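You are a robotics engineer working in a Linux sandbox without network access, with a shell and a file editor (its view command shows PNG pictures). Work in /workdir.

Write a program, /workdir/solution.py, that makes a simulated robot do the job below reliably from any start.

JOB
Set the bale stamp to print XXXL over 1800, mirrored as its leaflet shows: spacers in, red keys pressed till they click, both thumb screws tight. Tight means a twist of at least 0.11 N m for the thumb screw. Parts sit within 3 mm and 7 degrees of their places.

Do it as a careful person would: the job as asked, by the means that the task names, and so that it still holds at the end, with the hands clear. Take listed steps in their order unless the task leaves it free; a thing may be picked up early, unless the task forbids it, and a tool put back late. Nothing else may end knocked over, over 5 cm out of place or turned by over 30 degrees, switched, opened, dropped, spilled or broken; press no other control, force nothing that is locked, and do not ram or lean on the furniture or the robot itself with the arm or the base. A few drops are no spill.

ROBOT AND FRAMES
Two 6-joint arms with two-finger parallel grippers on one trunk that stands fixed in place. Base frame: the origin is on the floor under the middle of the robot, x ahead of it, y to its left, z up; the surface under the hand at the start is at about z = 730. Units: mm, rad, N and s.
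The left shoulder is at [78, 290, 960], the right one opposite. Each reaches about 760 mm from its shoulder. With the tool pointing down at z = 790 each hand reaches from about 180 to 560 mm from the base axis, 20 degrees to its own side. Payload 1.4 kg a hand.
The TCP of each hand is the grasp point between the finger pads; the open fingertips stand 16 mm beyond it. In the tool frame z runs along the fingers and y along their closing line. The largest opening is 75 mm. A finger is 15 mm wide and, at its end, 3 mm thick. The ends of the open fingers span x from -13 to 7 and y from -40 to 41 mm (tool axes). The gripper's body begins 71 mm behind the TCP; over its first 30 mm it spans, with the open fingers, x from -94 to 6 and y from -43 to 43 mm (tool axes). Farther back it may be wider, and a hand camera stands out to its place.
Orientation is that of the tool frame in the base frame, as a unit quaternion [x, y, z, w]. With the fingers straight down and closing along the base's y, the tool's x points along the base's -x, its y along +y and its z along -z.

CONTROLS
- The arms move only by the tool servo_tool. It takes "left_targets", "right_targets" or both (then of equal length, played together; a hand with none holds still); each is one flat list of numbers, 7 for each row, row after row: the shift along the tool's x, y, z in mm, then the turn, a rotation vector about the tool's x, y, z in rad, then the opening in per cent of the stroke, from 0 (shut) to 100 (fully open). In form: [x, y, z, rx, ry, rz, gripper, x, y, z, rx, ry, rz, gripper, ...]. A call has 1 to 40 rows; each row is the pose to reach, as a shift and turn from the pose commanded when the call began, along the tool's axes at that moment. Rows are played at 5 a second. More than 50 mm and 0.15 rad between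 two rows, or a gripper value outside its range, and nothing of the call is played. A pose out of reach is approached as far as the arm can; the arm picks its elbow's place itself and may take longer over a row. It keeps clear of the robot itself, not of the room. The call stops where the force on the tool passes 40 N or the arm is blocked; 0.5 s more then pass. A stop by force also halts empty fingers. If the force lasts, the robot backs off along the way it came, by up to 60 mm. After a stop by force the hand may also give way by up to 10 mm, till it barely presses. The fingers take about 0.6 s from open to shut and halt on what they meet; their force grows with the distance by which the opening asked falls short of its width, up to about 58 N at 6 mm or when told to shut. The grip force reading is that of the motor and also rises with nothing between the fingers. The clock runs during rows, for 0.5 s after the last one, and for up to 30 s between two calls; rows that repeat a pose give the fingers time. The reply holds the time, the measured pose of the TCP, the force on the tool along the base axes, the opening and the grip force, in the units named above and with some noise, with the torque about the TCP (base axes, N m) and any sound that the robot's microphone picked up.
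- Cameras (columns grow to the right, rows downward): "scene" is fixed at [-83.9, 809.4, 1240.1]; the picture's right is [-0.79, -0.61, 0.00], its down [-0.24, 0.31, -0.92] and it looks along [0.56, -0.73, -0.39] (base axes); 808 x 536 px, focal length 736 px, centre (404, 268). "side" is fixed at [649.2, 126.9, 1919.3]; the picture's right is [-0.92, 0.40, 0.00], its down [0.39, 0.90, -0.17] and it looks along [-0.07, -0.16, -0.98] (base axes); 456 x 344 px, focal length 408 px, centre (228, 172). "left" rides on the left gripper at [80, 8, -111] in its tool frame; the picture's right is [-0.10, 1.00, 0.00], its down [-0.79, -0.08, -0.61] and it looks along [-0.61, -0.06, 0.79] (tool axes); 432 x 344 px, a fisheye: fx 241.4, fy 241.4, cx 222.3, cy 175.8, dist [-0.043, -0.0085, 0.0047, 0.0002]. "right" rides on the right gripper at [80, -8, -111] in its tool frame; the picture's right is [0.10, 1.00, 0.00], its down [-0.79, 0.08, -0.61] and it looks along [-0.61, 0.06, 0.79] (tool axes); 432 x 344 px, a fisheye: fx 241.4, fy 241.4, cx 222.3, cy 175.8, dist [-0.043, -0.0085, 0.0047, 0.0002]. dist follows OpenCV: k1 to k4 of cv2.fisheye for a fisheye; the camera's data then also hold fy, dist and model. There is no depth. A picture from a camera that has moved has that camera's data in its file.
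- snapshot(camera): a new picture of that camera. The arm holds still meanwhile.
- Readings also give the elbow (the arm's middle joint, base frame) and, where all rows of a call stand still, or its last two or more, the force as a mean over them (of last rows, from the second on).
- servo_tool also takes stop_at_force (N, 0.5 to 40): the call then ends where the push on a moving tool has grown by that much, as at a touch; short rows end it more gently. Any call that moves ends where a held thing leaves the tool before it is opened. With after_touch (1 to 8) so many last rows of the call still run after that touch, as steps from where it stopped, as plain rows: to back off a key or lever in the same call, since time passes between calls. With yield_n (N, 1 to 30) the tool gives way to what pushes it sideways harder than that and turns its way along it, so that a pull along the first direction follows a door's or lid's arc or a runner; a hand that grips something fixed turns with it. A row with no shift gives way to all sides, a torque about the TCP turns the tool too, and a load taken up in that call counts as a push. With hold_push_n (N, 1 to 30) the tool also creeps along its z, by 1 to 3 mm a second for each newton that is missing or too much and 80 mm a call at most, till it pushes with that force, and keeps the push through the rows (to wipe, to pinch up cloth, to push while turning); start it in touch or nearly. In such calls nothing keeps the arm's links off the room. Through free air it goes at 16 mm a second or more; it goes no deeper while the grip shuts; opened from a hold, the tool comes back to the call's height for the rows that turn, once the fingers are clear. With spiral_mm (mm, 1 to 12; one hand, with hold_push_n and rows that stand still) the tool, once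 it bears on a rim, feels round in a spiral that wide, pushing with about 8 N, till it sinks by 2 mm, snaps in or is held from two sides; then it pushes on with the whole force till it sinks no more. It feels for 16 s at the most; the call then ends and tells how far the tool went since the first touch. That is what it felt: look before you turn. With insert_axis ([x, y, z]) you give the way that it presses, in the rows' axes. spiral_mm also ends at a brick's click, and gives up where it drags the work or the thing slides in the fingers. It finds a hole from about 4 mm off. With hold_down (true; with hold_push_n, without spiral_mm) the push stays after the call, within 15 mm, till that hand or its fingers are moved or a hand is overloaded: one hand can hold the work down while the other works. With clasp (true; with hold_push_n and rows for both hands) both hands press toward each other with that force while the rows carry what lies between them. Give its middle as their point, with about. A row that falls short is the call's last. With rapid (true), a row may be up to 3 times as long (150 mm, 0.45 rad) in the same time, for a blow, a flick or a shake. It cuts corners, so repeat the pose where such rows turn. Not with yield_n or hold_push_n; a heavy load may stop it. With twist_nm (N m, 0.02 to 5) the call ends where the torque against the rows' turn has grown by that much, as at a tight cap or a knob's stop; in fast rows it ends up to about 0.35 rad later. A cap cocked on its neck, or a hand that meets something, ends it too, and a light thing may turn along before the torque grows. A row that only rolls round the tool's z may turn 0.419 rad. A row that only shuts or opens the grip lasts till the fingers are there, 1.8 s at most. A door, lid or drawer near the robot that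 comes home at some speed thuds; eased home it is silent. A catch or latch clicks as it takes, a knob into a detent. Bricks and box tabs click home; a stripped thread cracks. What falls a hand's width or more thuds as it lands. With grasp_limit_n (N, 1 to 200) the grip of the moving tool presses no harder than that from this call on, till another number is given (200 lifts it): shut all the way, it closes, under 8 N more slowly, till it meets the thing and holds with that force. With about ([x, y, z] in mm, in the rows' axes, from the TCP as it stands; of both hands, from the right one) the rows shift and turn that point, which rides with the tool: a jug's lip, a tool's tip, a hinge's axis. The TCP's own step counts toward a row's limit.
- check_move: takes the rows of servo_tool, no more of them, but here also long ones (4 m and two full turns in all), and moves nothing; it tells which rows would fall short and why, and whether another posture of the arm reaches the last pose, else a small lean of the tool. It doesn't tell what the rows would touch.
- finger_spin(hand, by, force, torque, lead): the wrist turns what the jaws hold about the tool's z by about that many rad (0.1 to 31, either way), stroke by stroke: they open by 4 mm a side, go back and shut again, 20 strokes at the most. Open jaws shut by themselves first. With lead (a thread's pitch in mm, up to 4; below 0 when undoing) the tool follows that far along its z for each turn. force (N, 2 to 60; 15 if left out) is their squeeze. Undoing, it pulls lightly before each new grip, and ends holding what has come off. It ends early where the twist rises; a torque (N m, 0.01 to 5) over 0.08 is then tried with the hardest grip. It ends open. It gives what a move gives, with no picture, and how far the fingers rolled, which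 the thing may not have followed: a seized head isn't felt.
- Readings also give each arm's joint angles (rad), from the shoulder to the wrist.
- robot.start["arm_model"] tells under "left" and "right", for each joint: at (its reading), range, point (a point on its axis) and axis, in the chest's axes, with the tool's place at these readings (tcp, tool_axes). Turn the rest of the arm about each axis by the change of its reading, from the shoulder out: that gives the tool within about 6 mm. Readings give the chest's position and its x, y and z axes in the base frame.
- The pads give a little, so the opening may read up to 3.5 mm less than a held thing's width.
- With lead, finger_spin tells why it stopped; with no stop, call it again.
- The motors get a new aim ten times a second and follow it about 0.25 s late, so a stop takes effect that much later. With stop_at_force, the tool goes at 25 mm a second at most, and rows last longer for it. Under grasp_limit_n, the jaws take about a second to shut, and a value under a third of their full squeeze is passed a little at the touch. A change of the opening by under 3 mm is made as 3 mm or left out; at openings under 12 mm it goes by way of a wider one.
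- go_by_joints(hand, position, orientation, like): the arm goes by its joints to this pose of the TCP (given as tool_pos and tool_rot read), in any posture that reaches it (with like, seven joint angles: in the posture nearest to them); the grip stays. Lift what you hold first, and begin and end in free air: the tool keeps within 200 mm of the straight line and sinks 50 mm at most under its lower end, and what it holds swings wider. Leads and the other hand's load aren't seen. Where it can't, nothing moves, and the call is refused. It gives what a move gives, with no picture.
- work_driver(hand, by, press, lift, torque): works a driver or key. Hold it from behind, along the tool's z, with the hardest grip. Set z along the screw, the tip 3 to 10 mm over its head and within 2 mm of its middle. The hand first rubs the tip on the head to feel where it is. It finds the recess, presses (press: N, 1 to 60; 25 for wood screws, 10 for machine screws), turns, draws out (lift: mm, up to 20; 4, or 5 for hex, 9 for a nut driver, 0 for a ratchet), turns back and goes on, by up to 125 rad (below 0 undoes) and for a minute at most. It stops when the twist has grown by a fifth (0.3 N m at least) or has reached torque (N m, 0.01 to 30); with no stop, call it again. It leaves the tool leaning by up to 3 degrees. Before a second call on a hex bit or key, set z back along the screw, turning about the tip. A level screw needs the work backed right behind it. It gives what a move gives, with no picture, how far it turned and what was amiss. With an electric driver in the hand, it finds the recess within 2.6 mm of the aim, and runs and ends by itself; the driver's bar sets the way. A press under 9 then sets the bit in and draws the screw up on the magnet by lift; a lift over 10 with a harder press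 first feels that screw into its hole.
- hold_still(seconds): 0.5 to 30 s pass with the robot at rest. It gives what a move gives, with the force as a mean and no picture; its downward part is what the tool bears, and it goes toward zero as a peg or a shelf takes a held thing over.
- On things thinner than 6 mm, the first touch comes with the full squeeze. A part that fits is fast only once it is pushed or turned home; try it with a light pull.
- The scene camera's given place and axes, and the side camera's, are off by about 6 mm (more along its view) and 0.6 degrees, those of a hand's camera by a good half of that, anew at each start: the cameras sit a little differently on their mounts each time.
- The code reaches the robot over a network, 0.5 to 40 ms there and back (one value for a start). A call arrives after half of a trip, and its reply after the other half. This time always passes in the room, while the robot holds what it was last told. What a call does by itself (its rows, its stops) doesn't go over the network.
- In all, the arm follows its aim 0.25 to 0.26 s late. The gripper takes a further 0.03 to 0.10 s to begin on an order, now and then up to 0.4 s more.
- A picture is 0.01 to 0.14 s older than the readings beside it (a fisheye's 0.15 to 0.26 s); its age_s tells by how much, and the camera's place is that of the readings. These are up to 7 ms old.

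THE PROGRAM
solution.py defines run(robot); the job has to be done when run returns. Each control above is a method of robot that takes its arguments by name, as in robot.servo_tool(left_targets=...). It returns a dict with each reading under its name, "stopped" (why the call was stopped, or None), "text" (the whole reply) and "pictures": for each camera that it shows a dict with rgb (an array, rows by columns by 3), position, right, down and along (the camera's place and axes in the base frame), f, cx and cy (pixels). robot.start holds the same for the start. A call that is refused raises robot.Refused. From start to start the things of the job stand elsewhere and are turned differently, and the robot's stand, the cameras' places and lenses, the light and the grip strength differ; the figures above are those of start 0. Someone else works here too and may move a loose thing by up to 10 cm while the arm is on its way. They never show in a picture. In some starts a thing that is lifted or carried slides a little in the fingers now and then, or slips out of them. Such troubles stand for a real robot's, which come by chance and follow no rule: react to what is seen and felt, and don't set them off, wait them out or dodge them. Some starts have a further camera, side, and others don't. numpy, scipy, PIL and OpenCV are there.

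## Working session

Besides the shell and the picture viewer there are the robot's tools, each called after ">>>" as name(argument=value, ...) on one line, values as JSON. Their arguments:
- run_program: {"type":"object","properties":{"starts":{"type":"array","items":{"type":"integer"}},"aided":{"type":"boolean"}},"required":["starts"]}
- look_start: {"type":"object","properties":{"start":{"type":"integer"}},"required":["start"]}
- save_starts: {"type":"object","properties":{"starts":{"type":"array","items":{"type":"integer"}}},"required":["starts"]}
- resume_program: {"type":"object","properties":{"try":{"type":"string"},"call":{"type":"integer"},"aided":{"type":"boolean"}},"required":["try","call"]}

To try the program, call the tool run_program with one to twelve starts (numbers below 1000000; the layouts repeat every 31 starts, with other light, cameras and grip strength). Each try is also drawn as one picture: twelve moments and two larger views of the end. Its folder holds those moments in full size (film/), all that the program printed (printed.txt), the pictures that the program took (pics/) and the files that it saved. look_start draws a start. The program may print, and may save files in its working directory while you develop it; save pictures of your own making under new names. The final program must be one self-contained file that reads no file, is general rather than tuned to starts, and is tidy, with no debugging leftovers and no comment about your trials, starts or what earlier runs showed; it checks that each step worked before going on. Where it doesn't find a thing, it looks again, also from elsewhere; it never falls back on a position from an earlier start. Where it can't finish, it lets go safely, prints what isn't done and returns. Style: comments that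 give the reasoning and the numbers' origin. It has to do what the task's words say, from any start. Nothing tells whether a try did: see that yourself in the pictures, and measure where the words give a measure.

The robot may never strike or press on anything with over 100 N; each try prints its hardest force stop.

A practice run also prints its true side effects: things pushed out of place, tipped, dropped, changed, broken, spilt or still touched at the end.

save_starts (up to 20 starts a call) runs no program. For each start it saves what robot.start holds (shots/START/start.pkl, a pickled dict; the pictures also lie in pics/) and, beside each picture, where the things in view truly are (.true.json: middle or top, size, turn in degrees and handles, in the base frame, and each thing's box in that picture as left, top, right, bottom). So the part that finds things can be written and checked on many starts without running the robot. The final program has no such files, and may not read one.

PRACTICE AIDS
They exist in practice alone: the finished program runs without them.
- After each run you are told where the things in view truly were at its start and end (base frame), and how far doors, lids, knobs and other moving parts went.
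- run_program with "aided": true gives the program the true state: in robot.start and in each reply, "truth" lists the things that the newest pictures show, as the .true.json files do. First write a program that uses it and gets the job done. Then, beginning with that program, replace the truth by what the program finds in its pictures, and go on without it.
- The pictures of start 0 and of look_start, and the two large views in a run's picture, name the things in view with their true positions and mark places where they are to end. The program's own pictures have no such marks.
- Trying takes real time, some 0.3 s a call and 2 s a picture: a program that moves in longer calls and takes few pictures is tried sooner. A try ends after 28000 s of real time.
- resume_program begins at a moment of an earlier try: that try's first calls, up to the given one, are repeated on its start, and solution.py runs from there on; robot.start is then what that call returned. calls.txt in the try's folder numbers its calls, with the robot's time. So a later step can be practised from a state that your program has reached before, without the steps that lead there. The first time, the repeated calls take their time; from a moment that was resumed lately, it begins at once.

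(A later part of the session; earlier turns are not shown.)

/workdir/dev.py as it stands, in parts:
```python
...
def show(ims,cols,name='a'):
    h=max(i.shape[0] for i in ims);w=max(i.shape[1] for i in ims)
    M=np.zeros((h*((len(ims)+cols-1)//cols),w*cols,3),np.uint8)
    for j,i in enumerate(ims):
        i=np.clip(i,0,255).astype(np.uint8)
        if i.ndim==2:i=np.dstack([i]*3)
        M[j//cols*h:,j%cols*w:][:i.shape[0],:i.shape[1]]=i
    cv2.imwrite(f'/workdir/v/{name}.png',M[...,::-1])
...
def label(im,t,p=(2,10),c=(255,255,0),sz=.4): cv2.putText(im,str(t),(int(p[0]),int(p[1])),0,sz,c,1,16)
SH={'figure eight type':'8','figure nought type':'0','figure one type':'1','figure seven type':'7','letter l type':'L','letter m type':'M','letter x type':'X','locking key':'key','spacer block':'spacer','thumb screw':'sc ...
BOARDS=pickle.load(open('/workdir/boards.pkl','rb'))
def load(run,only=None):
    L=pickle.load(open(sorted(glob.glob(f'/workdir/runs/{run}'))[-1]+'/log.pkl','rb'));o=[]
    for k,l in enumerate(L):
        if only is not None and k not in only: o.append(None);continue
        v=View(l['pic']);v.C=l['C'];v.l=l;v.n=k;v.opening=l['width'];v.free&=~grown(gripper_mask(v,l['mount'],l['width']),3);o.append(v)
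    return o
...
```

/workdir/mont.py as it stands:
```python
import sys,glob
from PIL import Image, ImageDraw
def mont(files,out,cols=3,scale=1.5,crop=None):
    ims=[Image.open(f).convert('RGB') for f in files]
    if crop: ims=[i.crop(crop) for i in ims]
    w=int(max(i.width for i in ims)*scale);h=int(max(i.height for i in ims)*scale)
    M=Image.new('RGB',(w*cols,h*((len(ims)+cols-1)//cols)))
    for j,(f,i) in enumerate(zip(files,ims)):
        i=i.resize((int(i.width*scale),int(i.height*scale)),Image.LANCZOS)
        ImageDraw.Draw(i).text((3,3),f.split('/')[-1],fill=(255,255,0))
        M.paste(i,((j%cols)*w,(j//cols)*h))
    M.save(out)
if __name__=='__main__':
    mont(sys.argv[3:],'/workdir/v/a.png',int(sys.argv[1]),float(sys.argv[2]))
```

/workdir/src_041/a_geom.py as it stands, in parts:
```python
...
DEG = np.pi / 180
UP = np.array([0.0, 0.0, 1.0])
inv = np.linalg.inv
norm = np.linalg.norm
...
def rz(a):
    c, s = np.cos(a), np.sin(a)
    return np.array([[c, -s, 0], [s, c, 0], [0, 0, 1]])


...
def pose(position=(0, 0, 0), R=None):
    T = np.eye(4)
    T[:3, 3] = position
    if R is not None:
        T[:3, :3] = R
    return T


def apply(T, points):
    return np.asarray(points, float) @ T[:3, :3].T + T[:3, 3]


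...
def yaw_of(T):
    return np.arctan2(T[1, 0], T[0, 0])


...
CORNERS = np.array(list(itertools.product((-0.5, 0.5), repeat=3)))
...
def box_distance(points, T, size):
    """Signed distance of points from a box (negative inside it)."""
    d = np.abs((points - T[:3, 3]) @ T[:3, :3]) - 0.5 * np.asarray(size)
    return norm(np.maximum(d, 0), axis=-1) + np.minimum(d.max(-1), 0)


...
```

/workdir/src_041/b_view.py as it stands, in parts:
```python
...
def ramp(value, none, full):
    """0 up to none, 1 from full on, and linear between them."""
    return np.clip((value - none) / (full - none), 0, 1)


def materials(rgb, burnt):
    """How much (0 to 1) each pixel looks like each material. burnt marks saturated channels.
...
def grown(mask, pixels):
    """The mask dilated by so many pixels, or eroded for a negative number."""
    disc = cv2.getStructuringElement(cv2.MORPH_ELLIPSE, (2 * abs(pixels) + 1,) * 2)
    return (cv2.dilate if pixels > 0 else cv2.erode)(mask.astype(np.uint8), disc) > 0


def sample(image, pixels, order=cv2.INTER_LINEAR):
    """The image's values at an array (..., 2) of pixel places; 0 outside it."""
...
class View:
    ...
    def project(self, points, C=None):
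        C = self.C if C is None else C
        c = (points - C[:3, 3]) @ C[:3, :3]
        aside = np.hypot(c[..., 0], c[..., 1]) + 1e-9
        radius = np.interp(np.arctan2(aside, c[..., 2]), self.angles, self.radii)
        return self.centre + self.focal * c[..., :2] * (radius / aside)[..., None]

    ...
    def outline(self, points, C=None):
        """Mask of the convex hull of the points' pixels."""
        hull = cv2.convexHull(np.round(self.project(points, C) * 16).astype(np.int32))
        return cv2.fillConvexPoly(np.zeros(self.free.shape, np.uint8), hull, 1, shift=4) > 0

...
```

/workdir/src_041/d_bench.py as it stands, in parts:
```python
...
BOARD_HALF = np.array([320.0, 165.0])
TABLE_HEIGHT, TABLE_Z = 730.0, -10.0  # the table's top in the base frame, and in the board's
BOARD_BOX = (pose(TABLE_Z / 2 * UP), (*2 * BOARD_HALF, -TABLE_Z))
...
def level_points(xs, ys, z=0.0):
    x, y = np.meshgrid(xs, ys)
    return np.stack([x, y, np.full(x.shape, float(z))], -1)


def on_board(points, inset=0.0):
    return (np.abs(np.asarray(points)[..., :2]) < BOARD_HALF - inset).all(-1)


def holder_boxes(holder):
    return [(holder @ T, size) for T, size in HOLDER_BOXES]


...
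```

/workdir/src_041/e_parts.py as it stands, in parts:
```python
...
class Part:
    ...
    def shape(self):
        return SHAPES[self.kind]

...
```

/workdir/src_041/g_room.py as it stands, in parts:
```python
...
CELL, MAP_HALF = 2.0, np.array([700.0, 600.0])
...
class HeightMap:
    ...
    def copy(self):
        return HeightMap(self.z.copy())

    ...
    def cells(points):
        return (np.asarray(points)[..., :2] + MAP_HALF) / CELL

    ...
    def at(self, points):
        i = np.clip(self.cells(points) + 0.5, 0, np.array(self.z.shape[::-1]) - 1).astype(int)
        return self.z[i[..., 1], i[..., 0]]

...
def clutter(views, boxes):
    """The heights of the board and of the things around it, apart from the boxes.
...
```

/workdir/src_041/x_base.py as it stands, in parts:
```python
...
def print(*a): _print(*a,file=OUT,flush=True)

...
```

View /workdir/v/a.png

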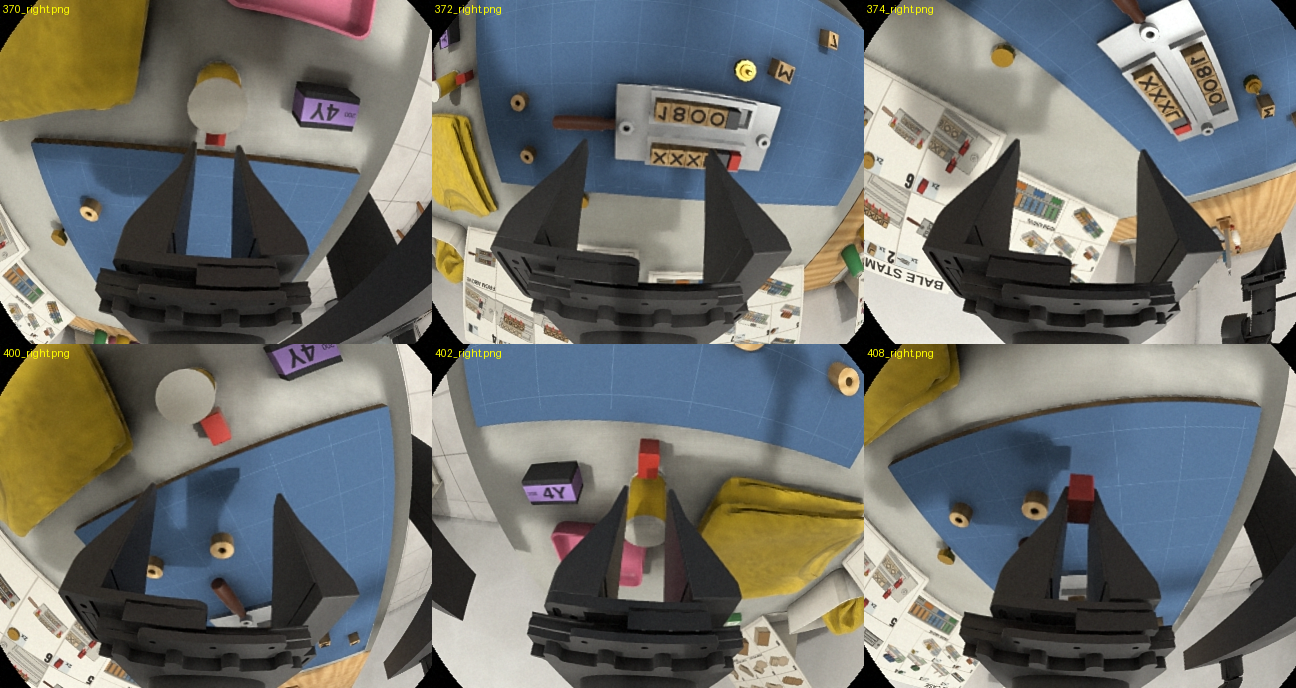

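```bash
cd /workdir && for d in runs/*; do s=${d##*start}; if [ -f $d/states.pkl ]; then echo -n "$(basename $d):$((s%31)) "; fi; done; echo; cat src/b_view.py | sed -n 1,140p
```

```text
017_start0:0 017_start12:12 017_start16:16 017_start2:2 017_start20:20 017_start30:30 018_start30:30 019_start30:30 020_start30:30 021_start0:0 022_start0:0 022_start16:16 022_start17:17 022_start21:21 022_start28:28 022_start30:30 022_start7:7 022_start9:9 023_start17:17 025_start31:0 025_start35:4 025_start37:6 025_start38:7 025_start40:9 025_start42:11 025_start48:17 025_start52:21 025_start54:23 026_start32:1 026_start34:3 026_start36:5 026_start39:8 026_start41:10 026_start44:13 026_start45:14 026_start50:19 026_start55:24 026_start57:26 026_start58:27 026_start60:29 027_start36:5 027_start37:6 027_start46:15 027_start47:16 027_start48:17 027_start49:18 027_start53:22 027_start56:25 027_start59:28 027_start66:4 027_start75:13 027_start83:21 028_start83:21 029_start46:15 031_start46:15 032_start46:15 033_start46:15 034_start46:15 035_start46:15 036_start46:15 037_start114:21 037_start48:17 037_start62:0 037_start63:1 037_start71:9 037_start77:15 037_start78:16 037_start79:17 037_start84:22 037_start85:23 037_start89:27 037_start90:28 038_start79:17 039_start79:17 040_start79:17 
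# ======================================================================================
# Pictures
# ======================================================================================

BOARD_COLOUR = np.array([66.0, 94.0, 126.0], np.float32)  # the board's blue in neutral light


def blurred(image, sigma):
    return cv2.GaussianBlur(image, (0, 0), sigma)


def ramp(value, none, full):
    """0 up to none, 1 from full on, and linear between them."""
    return np.clip((value - none) / (full - none), 0, 1)


def materials(rgb, burnt):
    """How much (0 to 1) each pixel looks like each material. burnt marks saturated channels.

    The logs of red over green and of green over blue hardly change with shading. They are
    about (0.14, 0.33) for wood, (0.22, 0.95) for brass, (0.88, 0.11) for the red keys,
    (-0.06, -0.02) for slate, (-0.04, 0.05) for the table and (-0.32, -0.27) for the board.
    """
    r, g, b = np.moveaxis(np.log(rgb + 8), -1, 0)
    u, v, grey = r - g, g - b, rgb.mean(2)
    # In bright light red burns out first, then green, and blur spreads that by 2 pixels. What
    # is left of the blue's shortfall still tells wood from the table; the lost ratios are theirs.
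    red_lost = burnt[..., 0] | (grown(burnt[..., 0], 2) & (v > 0.04))
    u = np.where(red_lost, np.maximum(u, np.interp(v, (0.06, 0.14), (-0.04, 0.14))), u)
    v = np.where(burnt[..., 1], np.maximum(v, np.interp(v, (0.06, 0.14), (0.05, 0.33))), v)
    neutral = ramp(u, -0.24, -0.14) * ramp(u, 0.1, 0.02) * ramp(v, 0.2, 0.1)
    # Slate differs from the table by being a little bluer, or much darker than all around it.
    around = cv2.morphologyEx(grey, cv2.MORPH_CLOSE, np.ones((41, 41), np.uint8))
    slate = np.maximum(ramp(blurred(v, 1.0), 0.04, 0.0), ramp(grey / (around + 1), 0.7, 0.45))
    return {"wood": ramp(u, -0.04, 0.08) * ramp(u, 0.45, 0.3) * ramp(v, 0.0, 0.14) * ramp(v, 0.7, 0.55),
            "brass": ramp(v, 0.35, 0.7) * ramp(u, 0.6, 0.45),
            "red": ramp(u, 0.25, 0.6),
            "slate": neutral * slate,
            "bare": ramp(u, 0.06, 0.02) * ramp(v, 0.2, 0.12) * ramp(v - u, -0.25, -0.15)
            * np.maximum(ramp(grey, 40, 60), ramp(u, -0.14, -0.24))}


def grown(mask, pixels):
    """The mask dilated by so many pixels, or eroded for a negative number."""
    disc = cv2.getStructuringElement(cv2.MORPH_ELLIPSE, (2 * abs(pixels) + 1,) * 2)
    return (cv2.dilate if pixels > 0 else cv2.erode)(mask.astype(np.uint8), disc) > 0


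def sample(image, pixels, order=cv2.INTER_LINEAR):
    """The image's values at an array (..., 2) of pixel places; 0 outside it."""
    shape = pixels.shape[:-1] + image.shape[2:]
    flat = pixels.reshape(-1, 2).astype(np.float32)
    count = len(flat)
    # cv2.remap takes maps of under 32767 a side, so the places are folded into rows.
    folded = np.vstack([flat, np.zeros((256 - count % 256, 2), np.float32)]).reshape(-1, 256, 2)
    values = cv2.remap(image.astype(np.float32, copy=False), folded, None, order)
    return values.reshape((-1,) + image.shape[2:])[:count].reshape(shape)


class View:
    """A picture, its lens, and the camera's pose C (x right, y down, z along the view)."""

    def __init__(self, picture):
        u, _, v = np.linalg.svd(np.c_[picture["right"], picture["down"], picture["along"]])
        self.C = pose(picture["position"], u @ v)
        self.focal = np.array([picture["f"], picture.get("fy", picture["f"])])
        self.centre = np.array([picture["cx"], picture["cy"]])
        self.angles = np.linspace(0, 1.5, 600)
        if picture.get("model") == "fisheye":
            self.radii = self.angles * np.polyval([*picture["dist"][::-1], 1], self.angles**2)
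        else:
            self.radii = np.tan(self.angles)
        # Every camera has its own cast and exposure. The board is the one large blue thing
        # (its blue is over 1.4 times its red), so it serves as the colour card.
        rgb = np.asarray(picture["rgb"], np.float32)
        soft = blurred(rgb, 1.0)
        # Wood and brass that face the light may burn out to nearly white.
        self.glare = cv2.dilate(ramp(soft[..., :2].min(2), 225, 250), np.ones((3, 3)))
        board = grown((soft[..., 2] > 1.28 * soft[..., 0]) & (soft[..., 2] > 45), -3)
        if board.sum() > 300:
            rgb = rgb * (BOARD_COLOUR / np.median(rgb[board], 0))
        self.rgb = blurred(rgb, 0.6)
        self.grey = self.rgb.mean(2)
        self.blueness = self.rgb[..., 2] - self.rgb[..., 0]
        self.blue = blurred(self.rgb[..., 2] - 1.5 * self.rgb[..., 0], 0.7) > 0
        self.materials = materials(self.rgb, soft > 240)
        # A fisheye leaves the picture's corners black.
        self.free = ~grown(grown(soft.max(2) < 9, -3), 7)
        self.free[[0, 1, -2, -1]] = self.free[:, [0, 1, -2, -1]] = False

    def project(self, points, C=None):
        C = self.C if C is None else C
        c = (points - C[:3, 3]) @ C[:3, :3]
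        aside = np.hypot(c[..., 0], c[..., 1]) + 1e-9
        radius = np.interp(np.arctan2(aside, c[..., 2]), self.angles, self.radii)
        return self.centre + self.focal * c[..., :2] * (radius / aside)[..., None]

    def rays(self, pixels):
        xy = (np.asarray(pixels, float) - self.centre) / self.focal
        radius = norm(xy, axis=-1, keepdims=True) + 1e-9
        angle = np.interp(radius, self.radii, self.angles)
        return np.concatenate([xy / radius * np.sin(angle), np.cos(angle)], -1) @ self.C[:3, :3].T

    def outline(self, points, C=None):
        """Mask of the convex hull of the points' pixels."""
        hull = cv2.convexHull(np.round(self.project(points, C) * 16).astype(np.int32))
        return cv2.fillConvexPoly(np.zeros(self.free.shape, np.uint8), hull, 1, shift=4) > 0

    def sees(self, points, boxes=()):
        """Which points lie in the free part of the picture with none of the boxes in front."""
        seen = sample(self.free, self.project(points), cv2.INTER_NEAREST) > 0
        eye = self.C[:3, 3]
        for T, size in boxes:
            seen &= ray_box(eye, points - eye, T, np.asarray(size) - 0.3) > 1
        return seen


def cut(corners, piece, closed=True, trim=0.0):
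    """A polyline as an array (n, 2, 3) of straight pieces about so long, less trim at corners."""
    corners = np.asarray(corners, float)
    pieces = []
    for a, b in zip(corners, np.roll(corners, -1, 0) if closed else corners[1:]):
        along = unit(b - a) * trim
        points = np.linspace(a + along, b - along, max(1, round(norm(b - a) / piece)) + 1)
        pieces.append(np.stack([points[:-1], points[1:]], 1))
    return np.vstack(pieces)


def rectangle(x0, x1, y0, y1, z):
    return [(x0, y0, z), (x1, y0, z), (x1, y1, z), (x0, y1, z)]


def circle(centre, radius, count):
    a = np.arange(count) * 2 * np.pi / count
    return np.asarray(centre, float) + radius * np.c_[np.cos(a), np.sin(a), 0 * a]


class Matches:
    """Where pieces of model edges really lie in a picture, sought across their projections.
```

```bash
cd /workdir && cat > t62.py <<'E'
from dev import *
# clutter maps of first surveys, with the reel's true place
def first(run):
    L=pickle.load(open(f'runs/{run}/log.pkl','rb'))
    n=next(k for k,l in enumerate(L) if l['tag'] not in('tour','visit'))
    V=load(run,range(n))[:n];l=L[n];W=BOARDS[int(run.split('start')[1])%31]
    boxes=[Part(k,T,1).box for k,T,_ in l['parts']]+holder_boxes(l['H'])
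    oth={}
    for l in L[:n]:
        for t in l['truth'] or []:
            if t['name'] not in SH: oth[t['name']]=(apply(inv(W),t['centre']),t['size'],t['yaw']*DEG-yaw_of(W))
    return V,boxes,oth
def pic(H,oth,boxes,run):
    im=cv2.applyColorMap(np.clip((H.z+10)*3,0,255).astype(np.uint8),cv2.COLORMAP_JET)[...,::-1].copy()
    im=cv2.resize(im,None,fx=2,fy=2,interpolation=0)
    for n,(p,s,y) in oth.items():
        c=apply(pose(p,rz(y)),CORNERS*s);cv2.polylines(im,[cv2.convexHull((H.cells(c)*2).astype(np.int32))],1,(255,255,255))
    for T,s in boxes: cv2.polylines(im,[cv2.convexHull((H.cells(apply(T,CORNERS*s))*2).astype(np.int32))],1,(255,0,255))
    im=im[400:860,940:1160][::-1].copy();label(im,run[4:]);return im
if __name__=='__main__':
    o=[]
    for run in sys.argv[1:]:
        V,boxes,oth=first(run);H=clutter(V,boxes);o.append(pic(H,oth,boxes,run))
        if len(o)==1: print({k:(v[0].round(),v[1]) for k,v in oth.items()})
    show(o,6)
E
python t62.py 025_start35 027_start66 026_start44 027_start75 037_start62 037_start63 037_start71 037_start77 037_start78 037_start84 037_start85 037_start89
```

```text
{'thread reel': (array([380., -20.,  17.]), [31.0, 31.0, 55.0]), 'spare label bundle': (array([ 378., -100.,    2.]), [28.0, 45.0, 24.0]), 'stamp type holder': (array([39., 60.,  9.]), [278.0, 100.0, 18.0]), 'blue work board': (array([0., 0., 2.]), [640.0, 330.0, 24.0])}
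```

View /workdir/v/a.png

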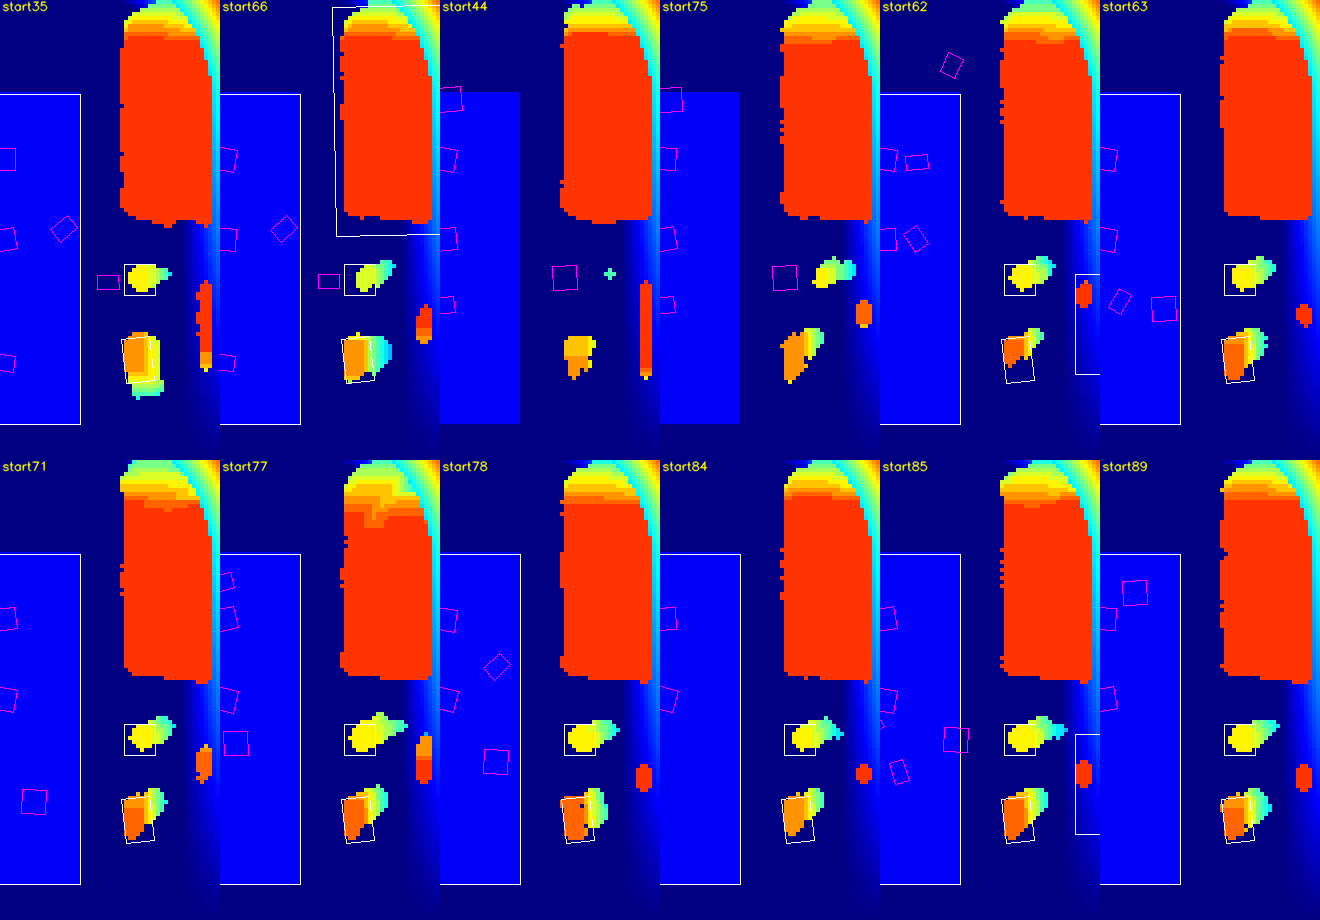

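```bash
cd /workdir && cat ed.py && cat > t63.py <<'E'
from t62 import *
def clutter(views, boxes):
    step = 4
    ground = level_points(*(np.arange(-half, half, step) + (step - CELL) / 2 for half in MAP_HALF))
    beyond = box_distance(ground, *BOARD_BOX)
    near = (beyond < 130) & (ground[..., 1] > -BOARD_HALF[1])
    levels = np.arange(2 * step, 64, step)[:, None]
    points = ground[near] + levels[..., None] * UP
    points[..., 2] += TABLE_Z * ~on_board(points)
    solid = count = np.zeros(points.shape[:2])
    for view in views:
        known = np.any([view.outline(apply(T, CORNERS * size)) for T, size in boxes], 0)
        free = view.free & ~grown(known, 3)
        odd = np.clip(1 - view.materials["bare"] - view.materials["wood"], 0, 1)
        pixels, weight = view.project(points), ramp(norm(points - view.C[:3, 3], axis=-1), 600, 330)
        solid, count = solid + weight * sample(odd * free, pixels), count + weight * sample(free, pixels)
    height = np.zeros(near.shape, np.float32)
    votes = solid - count / 2
    height[near] = (levels * (votes > 0.3) * np.cumprod(votes > -0.1, 0)).max(0)
    height = grown(grown(height > 0, -1), 2) * (cv2.dilate(height, np.ones((9, 9))) + 10)
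    for T, size in boxes:
        height[box_distance(ground + T[2, 3] * UP, T, size) < step] = 0
    height = np.maximum(height, np.clip(beyond - 100, 0, 130) * ramp(ground[..., 1], -200, 200))
    height += TABLE_Z * ~on_board(ground, -1)
    return HeightMap(np.kron(height, np.ones((round(step / CELL),) * 2)).astype(np.float32))
if __name__=='__main__':
    o=[]
    for run in sys.argv[1:]:
        V,boxes,oth=first(run);H=clutter(V,boxes);o.append(pic(H,oth,boxes,run))
        g=level_points(np.arange(-318,318,2),np.arange(-163,163,2));print(run,(H.at(g)>1).sum(),H.at(np.array([380.,-20,0])),end='; ')
    show(o,6)
E
python t63.py 025_start35 027_start66 026_start44 027_start75 037_start62 037_start63 037_start71 037_start77 037_start78 037_start84 037_start85 037_start89
```

```text
def sub(p,a,b,n=1):
    p='/workdir/src/'+p+'.py';s=open(p).read();assert a in s,(p,a);assert n!=1 or s.count(a)==1,(p,a,s.count(a));open(p,'w').write(s.replace(a,b))
def between(p,a,b,new):
    """replaces from the start of a up to (not including) b"""
    p='/workdir/src/'+p+'.py';s=open(p).read();i=s.index(a);j=s.index(b,i+1) if b else len(s);open(p,'w').write(s[:i]+new+s[j:])
025_start35 0 48.0; 027_start66 0 48.0; 026_start44 0 56.0; 027_start75 0 60.0; 037_start62 0 48.0; 037_start63 0 44.0; 037_start71 0 44.0; 037_start77 0 48.0; 037_start78 0 48.0; 037_start84 0 48.0; 037_start85 0 48.0; 037_start89 0 48.0; 
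```

View /workdir/v/a.png

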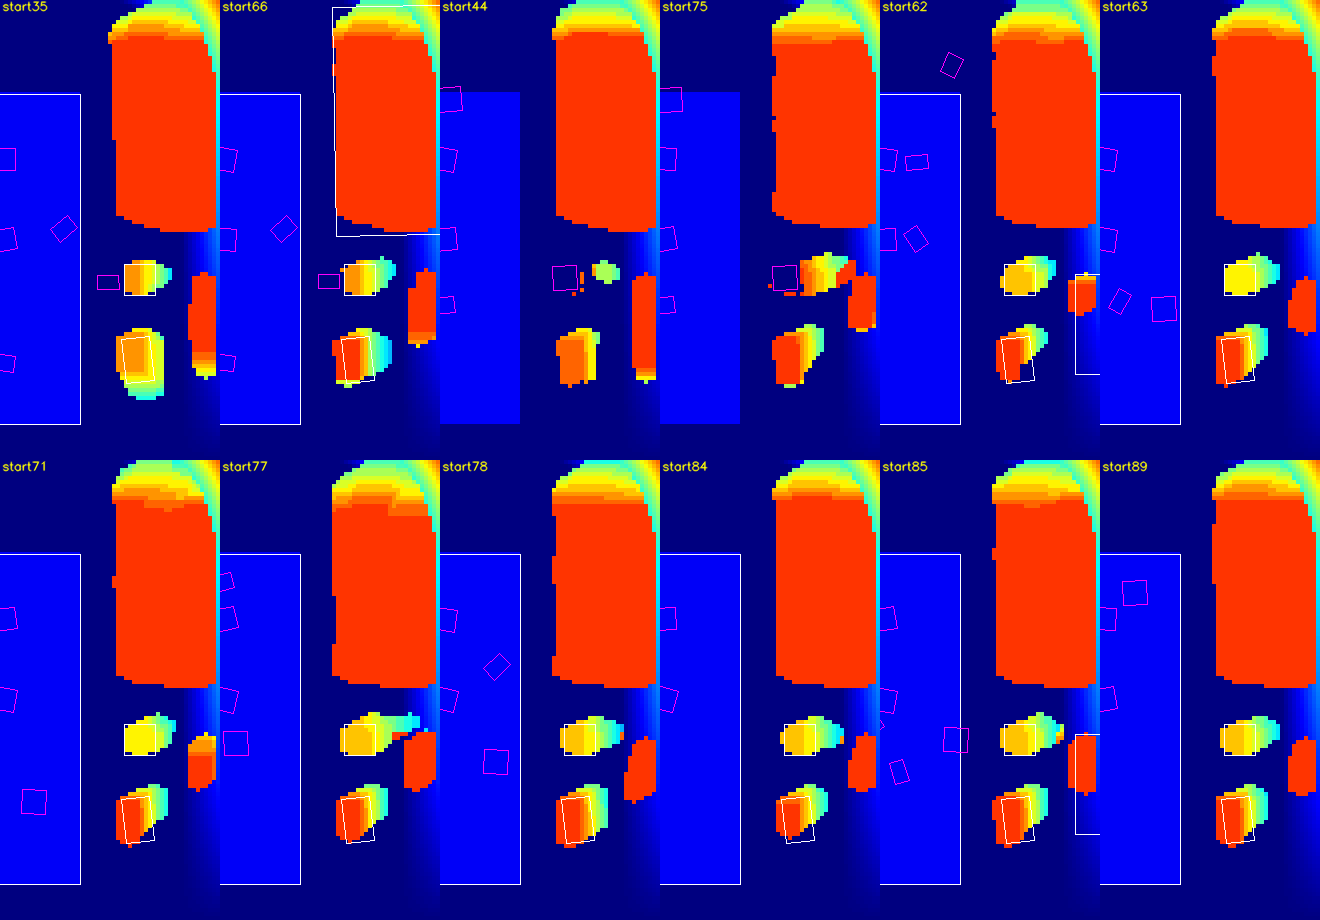

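```bash
cd /workdir && sed -n 1,215p src/e_parts.py
```

```text
# ======================================================================================
# The loose parts. A part's frame lies in its middle, with z out of its face, y toward the
# top of its sign and x along the row; set in the holder, it has the holder's axes.
# ======================================================================================

DEPTH, RELIEF = 22.0, 2.0  # all blocks are as deep as a channel; the signs stand proud
TYPE_WIDTH = {"X": 20, "L": 18, "1": 15, "8": 20, "0": 22, "7": 17, "M": 23}
# The 24 ways in which a block can lie with its edges along given axes.
TURNS = np.round(Rotation.create_group("O").as_matrix())
FACES = [np.round(R) for R in (np.eye(3), rx(np.pi / 2), ry(np.pi / 2), rx(-np.pi / 2),
                               ry(-np.pi / 2), rx(np.pi))]


class Shape:
    """A stack of prisms, each given as (anticlockwise polygon, lower z, upper z), and points
    along their edges with the edge's direction and the normals of the two faces there."""

    def __init__(self, material, size, prisms):
        self.material, self.size = material, np.array(size, float)
        self.round = len(prisms[0][0]) > 4
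        self.corners = np.vstack([p + z * UP for p, *ends in prisms for z in ends])
        if not self.round:
            self.corners = CORNERS * size
        rows = []
        for polygon, low, high in prisms:
            ahead = np.roll(polygon, -1, 0)
            sides = unit(np.cross(ahead - polygon, UP))
            for a, b, side, before in zip(polygon, ahead, sides, np.roll(sides, 1, 0)):
                for ends, other in (((a + low * UP, b + low * UP), -UP),
                                    ((a + high * UP, b + high * UP), UP),
                                    ((a + low * UP, a + high * UP), before)):
                    rows += [((p + q) / 2, q - p, side, other)
                             for p, q in cut(ends, 4, False, 0 if self.round else 1)]
        self.points, self.along, *self.normals = np.swapaxes(rows, 0, 1)
        self.outward = unit(self.normals[0] + self.normals[1])
        self.sharp = (self.normals[0] * self.normals[1]).sum(1) < 0.5


def block(material, width, height, relief=0.0):
    outline = np.array(rectangle(-width / 2, width / 2, -DEPTH / 2, DEPTH / 2, 0))
    return Shape(material, (width, DEPTH, height), [(outline, -height / 2, height / 2 - relief)])


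SHAPES = {kind: block("wood", width, 24, RELIEF) for kind, width in TYPE_WIDTH.items()}
SHAPES["spacer"], SHAPES["key"] = block("slate", 16, 21), block("red", 14, 21.5)
STAND_INS = ("wide", "narrow")  # for a type whose sign has not been seen yet
SHAPES["wide"], SHAPES["narrow"] = block("wood", 21, 22), block("wood", 16.5, 22)
SHAPES["screw"] = Shape("brass", (24, 24, 22), [(circle((0, 0, 0), 12.2, 12), 2, 11),
                                                (circle((0, 0, 0), 2.6, 6), -11, -3)])
SHAPES["stand"] = Shape("wood", (22, 22, 14), [(circle((0, 0, 0), 11.2, 12), -7, 7)])
SCREW_HEAD = (pose([0, 0, 4.5]), (21, 21, 13))  # what can hide the shank: head and collar


def likeness(view, shape, poses, boxes):
    """How well the shape's edges show in the view for each of the poses (n, 4, 4).

    Returns summed scores and their summed weights. An edge scores up to 1 by the step in
    colour across it; the outline also by having the shape's material on its inside only.
    """
    R, eye = poses[:, :3, :3], view.C[:3, 3]
    own_eye = np.einsum("nji,nj->ni", R, eye - poses[:, :3, 3])[:, None]
    sight = unit(own_eye - shape.points)
    facing = np.array([(sight * normal).sum(2) for normal in shape.normals])
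    outline = (facing.min(0) < 0) & (facing.max(0) > 0)
    # A face seen at a glancing angle is too narrow for its two edges to be told apart.
    weight = outline + 0.6 * shape.sharp * ramp(facing.min(0), 0.1, 0.25)
    if shape is SHAPES["screw"]:
        shank = shape.points[:, 2] < 0
        toward = shape.points[shank] + sight[:, shank] * np.arange(-24, 25, 6)[:, None, None, None]
        weight[:, shank] *= box_distance(toward, *SCREW_HEAD).min(0) > 1
    n, m = np.nonzero(weight)
    points, along, outward = (np.einsum("kij,kj->ki", R[n], a[m])
                              for a in (shape.points, shape.along, shape.outward))
    points += poses[n, :3, 3]
    pixels = view.project(points)
    J = slopes(view.project, poses[0, :3, 3])
    across = along @ J.T @ [[0, 1], [-1, 0]]
    weight = weight[n, m] * norm(across, axis=1) * sample(view.free, pixels, cv2.INTER_NEAREST)
    for T, size in boxes:
        weight *= ray_box(eye, points - eye, T, np.asarray(size) - 0.6) > 1
    across = unit(across) * np.sign((across * (outward @ J.T)).sum(1))[:, None]
    step = norm(sample(view.rgb, pixels + across) - sample(view.rgb, pixels - across), axis=1)
    faint = np.interp(sample(view.grey, pixels), (40, 100), (11, 20))  # all steps shrink in shade
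    inside, outside = (sample(view.materials[shape.material], pixels + k * across) for k in (-2, 2))
    if shape.material in ("wood", "brass"):
        inside = np.maximum(inside, 0.8 * sample(view.glare, pixels - 2 * across))
    score = step / (step + faint) * (0.4 + 0.6 * inside)
    score = np.where(outline[n, m], 0.7 * score + 0.3 * (inside - outside), score)
    return np.bincount(n, score * weight, len(poses)), np.bincount(n, weight, len(poses))


def rating(views, shape, poses, boxes):
    """The mean score of the shape's edges over all the views, for each of the poses."""
    totals = np.zeros((2, len(poses)))
    for view in views:
        way = np.linspace(poses[0, :3, 3], view.C[:3, 3], 40)
        near = [box for box in boxes if box_distance(way, *box).min() < 22]
        totals += likeness(view, shape, poses, near)
    # A few pixels of edge prove nothing, hence the 15 that count as misses.
    return totals[0] / (totals[1] + 15)


def evolve(rate, poses, sigma, spreads=(1, 1, 0.6, 0.35, 0.2, 0.1), brood=120):
    """The best pose near the given ones, and its rating. Each round jolts the best so far by
    a share of sigma (three shifts and three turns)."""
    rng, scores = np.random.default_rng(0), rate(poses)
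    for spread in spreads:
        best = np.argsort(-scores)[:2 + int(8 * spread)]
        young, jolts = poses[rng.choice(best, brood)], rng.normal(size=(brood, 6)) * sigma * spread
        young[:, :3, 3] += jolts[:, :3]
        young[:, :3, :3] = Rotation.from_rotvec(jolts[:, 3:]).as_matrix() @ young[:, :3, :3]
        poses, scores = np.vstack([poses[best], young]), np.r_[scores[best], rate(young)]
    return poses[scores.argmax()], scores.max()


def resting(shape, R, place, level):
    """The pose of the shape, turned by R, with its lowest corner on that level."""
    return pose([place[0], place[1], level - (shape.corners @ R[2]).min()], R)


def settled(shape, T):
    """The pose in which a part comes to rest that is let go on the board at the pose T."""
    R = T[:3, :3]
    if shape.round and abs(R[2, 2]) < 0.9:
        upward = unit(UP - R[2, 2] * R[:, 2])
    else:
        upward = R[:, np.abs(R[2]).argmax()]
    axis = np.cross(upward * np.sign(upward[2]), UP)
    return resting(shape, from_rotvec(unit(axis) * np.arcsin(norm(axis))) @ R, T[:3, 3], 0)


SLIDING = np.array([1.5, 1.5, 0, 0, 0, 6 * DEG])
TUMBLING = np.array([1.5, 1.5, 1.5, 6 * DEG, 6 * DEG, 6 * DEG])
# The ways in which each material's things can rest. A screw stands on its tip or its head,
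# lies on its rim, or leans on rim and tip at 52 degrees.
TYPE_RESTS = [("wide", 0), ("narrow", 0), ("narrow", 90)]
RESTS = {"wood": TYPE_RESTS + [("stand", 0)],
         "slate": [("spacer", 0), ("spacer", 90)],
         "red": [("key", 0), ("key", 90)],
         "brass": [("screw", 0), ("screw", 52), ("screw", 90), ("screw", 180)]}
PLAIN = ("spacer", "key")  # blocks whose top looks like the three other faces round their x
ROLLS = np.array([pose(R=rx(k * np.pi / 2)) for k in range(4)])

BY_SCORE = operator.attrgetter("score")


class Part:
    def __init__(self, kind, T, score):
        self.kind, self.T, self.score = kind, T, score
        self.seat = None  # its number among the SEATS, once it is set
        self.fast = False  # a key that has clicked, or a screw that is tight
        self.doubtful = kind in STAND_INS  # its sign or the sign's turn is not known yet
        self.stops = []  # the places where it has been put down
        self.odds = np.ones(4)  # for each of the ROLLS, that it gives a plain block's true pose

    @property
    def shape(self):
        return SHAPES[self.kind]

    @property
    def place(self):
        return self.T[:3, 3]

    @property
    def box(self):
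        return self.T, self.shape.size

    @property
    def foot(self):
        return apply(self.T, self.shape.corners)[:, 2].min()

    def refitted(self, views, boxes, sigma=SLIDING):
        """The pose near its own that best fits the views, and that pose's rating."""
        return evolve(lambda poses: rating(views, self.shape, poses, boxes), self.T[None], sigma)

    def weigh(self, likelihoods):
        """Takes in evidence on a plain block's top, and turns its z out of the likeliest face.
        Returns which of the ROLLS that took."""
        odds = self.odds * likelihoods
        roll = odds.argmax()
        self.T, self.odds = self.T @ ROLLS[roll], np.roll(odds / odds.max(), -roll)
        return roll


def shares(views, points, boxes):
    """For each material, the share of the views that show it at the points."""
    totals, count = {name: 0.0 for name in views[0].materials}, 0.0
    for view in views:
        pixels = view.project(points)
        weight = view.sees(points, boxes) * ramp(norm(points - view.C[:3, 3], axis=-1), 600, 330)
        weight = weight * (1 - sample(view.glare, pixels))
        count = count + weight
        for name, image in view.materials.items():
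            totals[name] = totals[name] + weight * sample(image, pixels)
    return {name: total / (count + 0.1) for name, total in totals.items()}, count


def find_blobs(views, boxes, holder):
    """Spots (strength, material, place) where a part may lie: on and around the board, and
    at two heights over the holder.

    A point inside a part shows its material from every side; a point beside it does not.
    """
    ground = level_points(np.arange(-440, 441, 2.5), np.arange(-270, 291, 2.5), 13)
    ground[~on_board(ground), 2] += TABLE_Z
    blobs = []
    for points in [ground] + [apply(holder, level_points(np.arange(-120, 190, 2.5), np.arange(-70, 71, 2.5), z))
                              for z in (WALL_TOP + 3, WALL_TOP + 21)]:
        share, count = shares(views, points, boxes)
        for material in RESTS:
            solid = share[material] ** 3
            spot = blurred(solid, 2.2) - 0.9 * blurred(solid, 7)
            peaks = (spot >= cv2.dilate(spot, np.ones((9, 9)))) & (spot > (0.2 if material == "slate" else 0.15))
            blobs += [(strength * min(seen, 3) / 3 - norm(off_board(place)) / 200, material, place)
                      for strength, seen, place in zip(spot[peaks], count[peaks], points[peaks])]
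```

```bash
cd /workdir && P=runs/041_start106/pics; python mont.py 8 0.42 $(ls $P/*.png | sed -n 70,125p)
```

```text
(no output)
```

View /workdir/v/a.png

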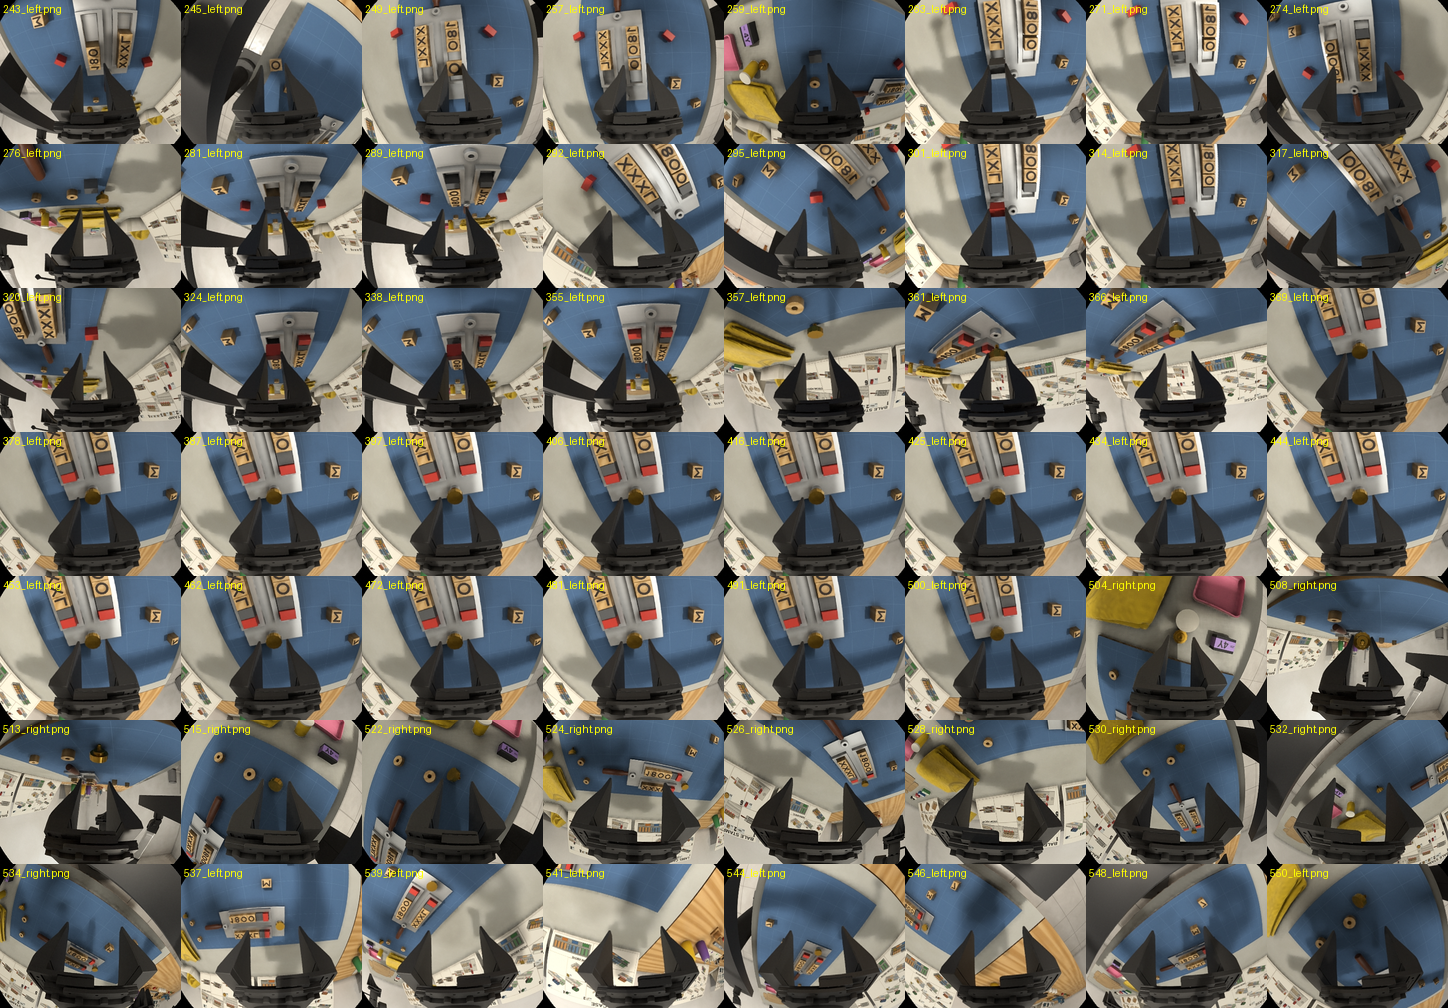

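```bash
cd /workdir && P=runs/041_start106/pics; python -c "
from mont import *
mont(['$P/%d_left.png'%k for k in (276,281,289,292,301,314,324,338,355)],'v/a.png',3,2.2,(120,20,320,180))"
```

```text
(no output)
```

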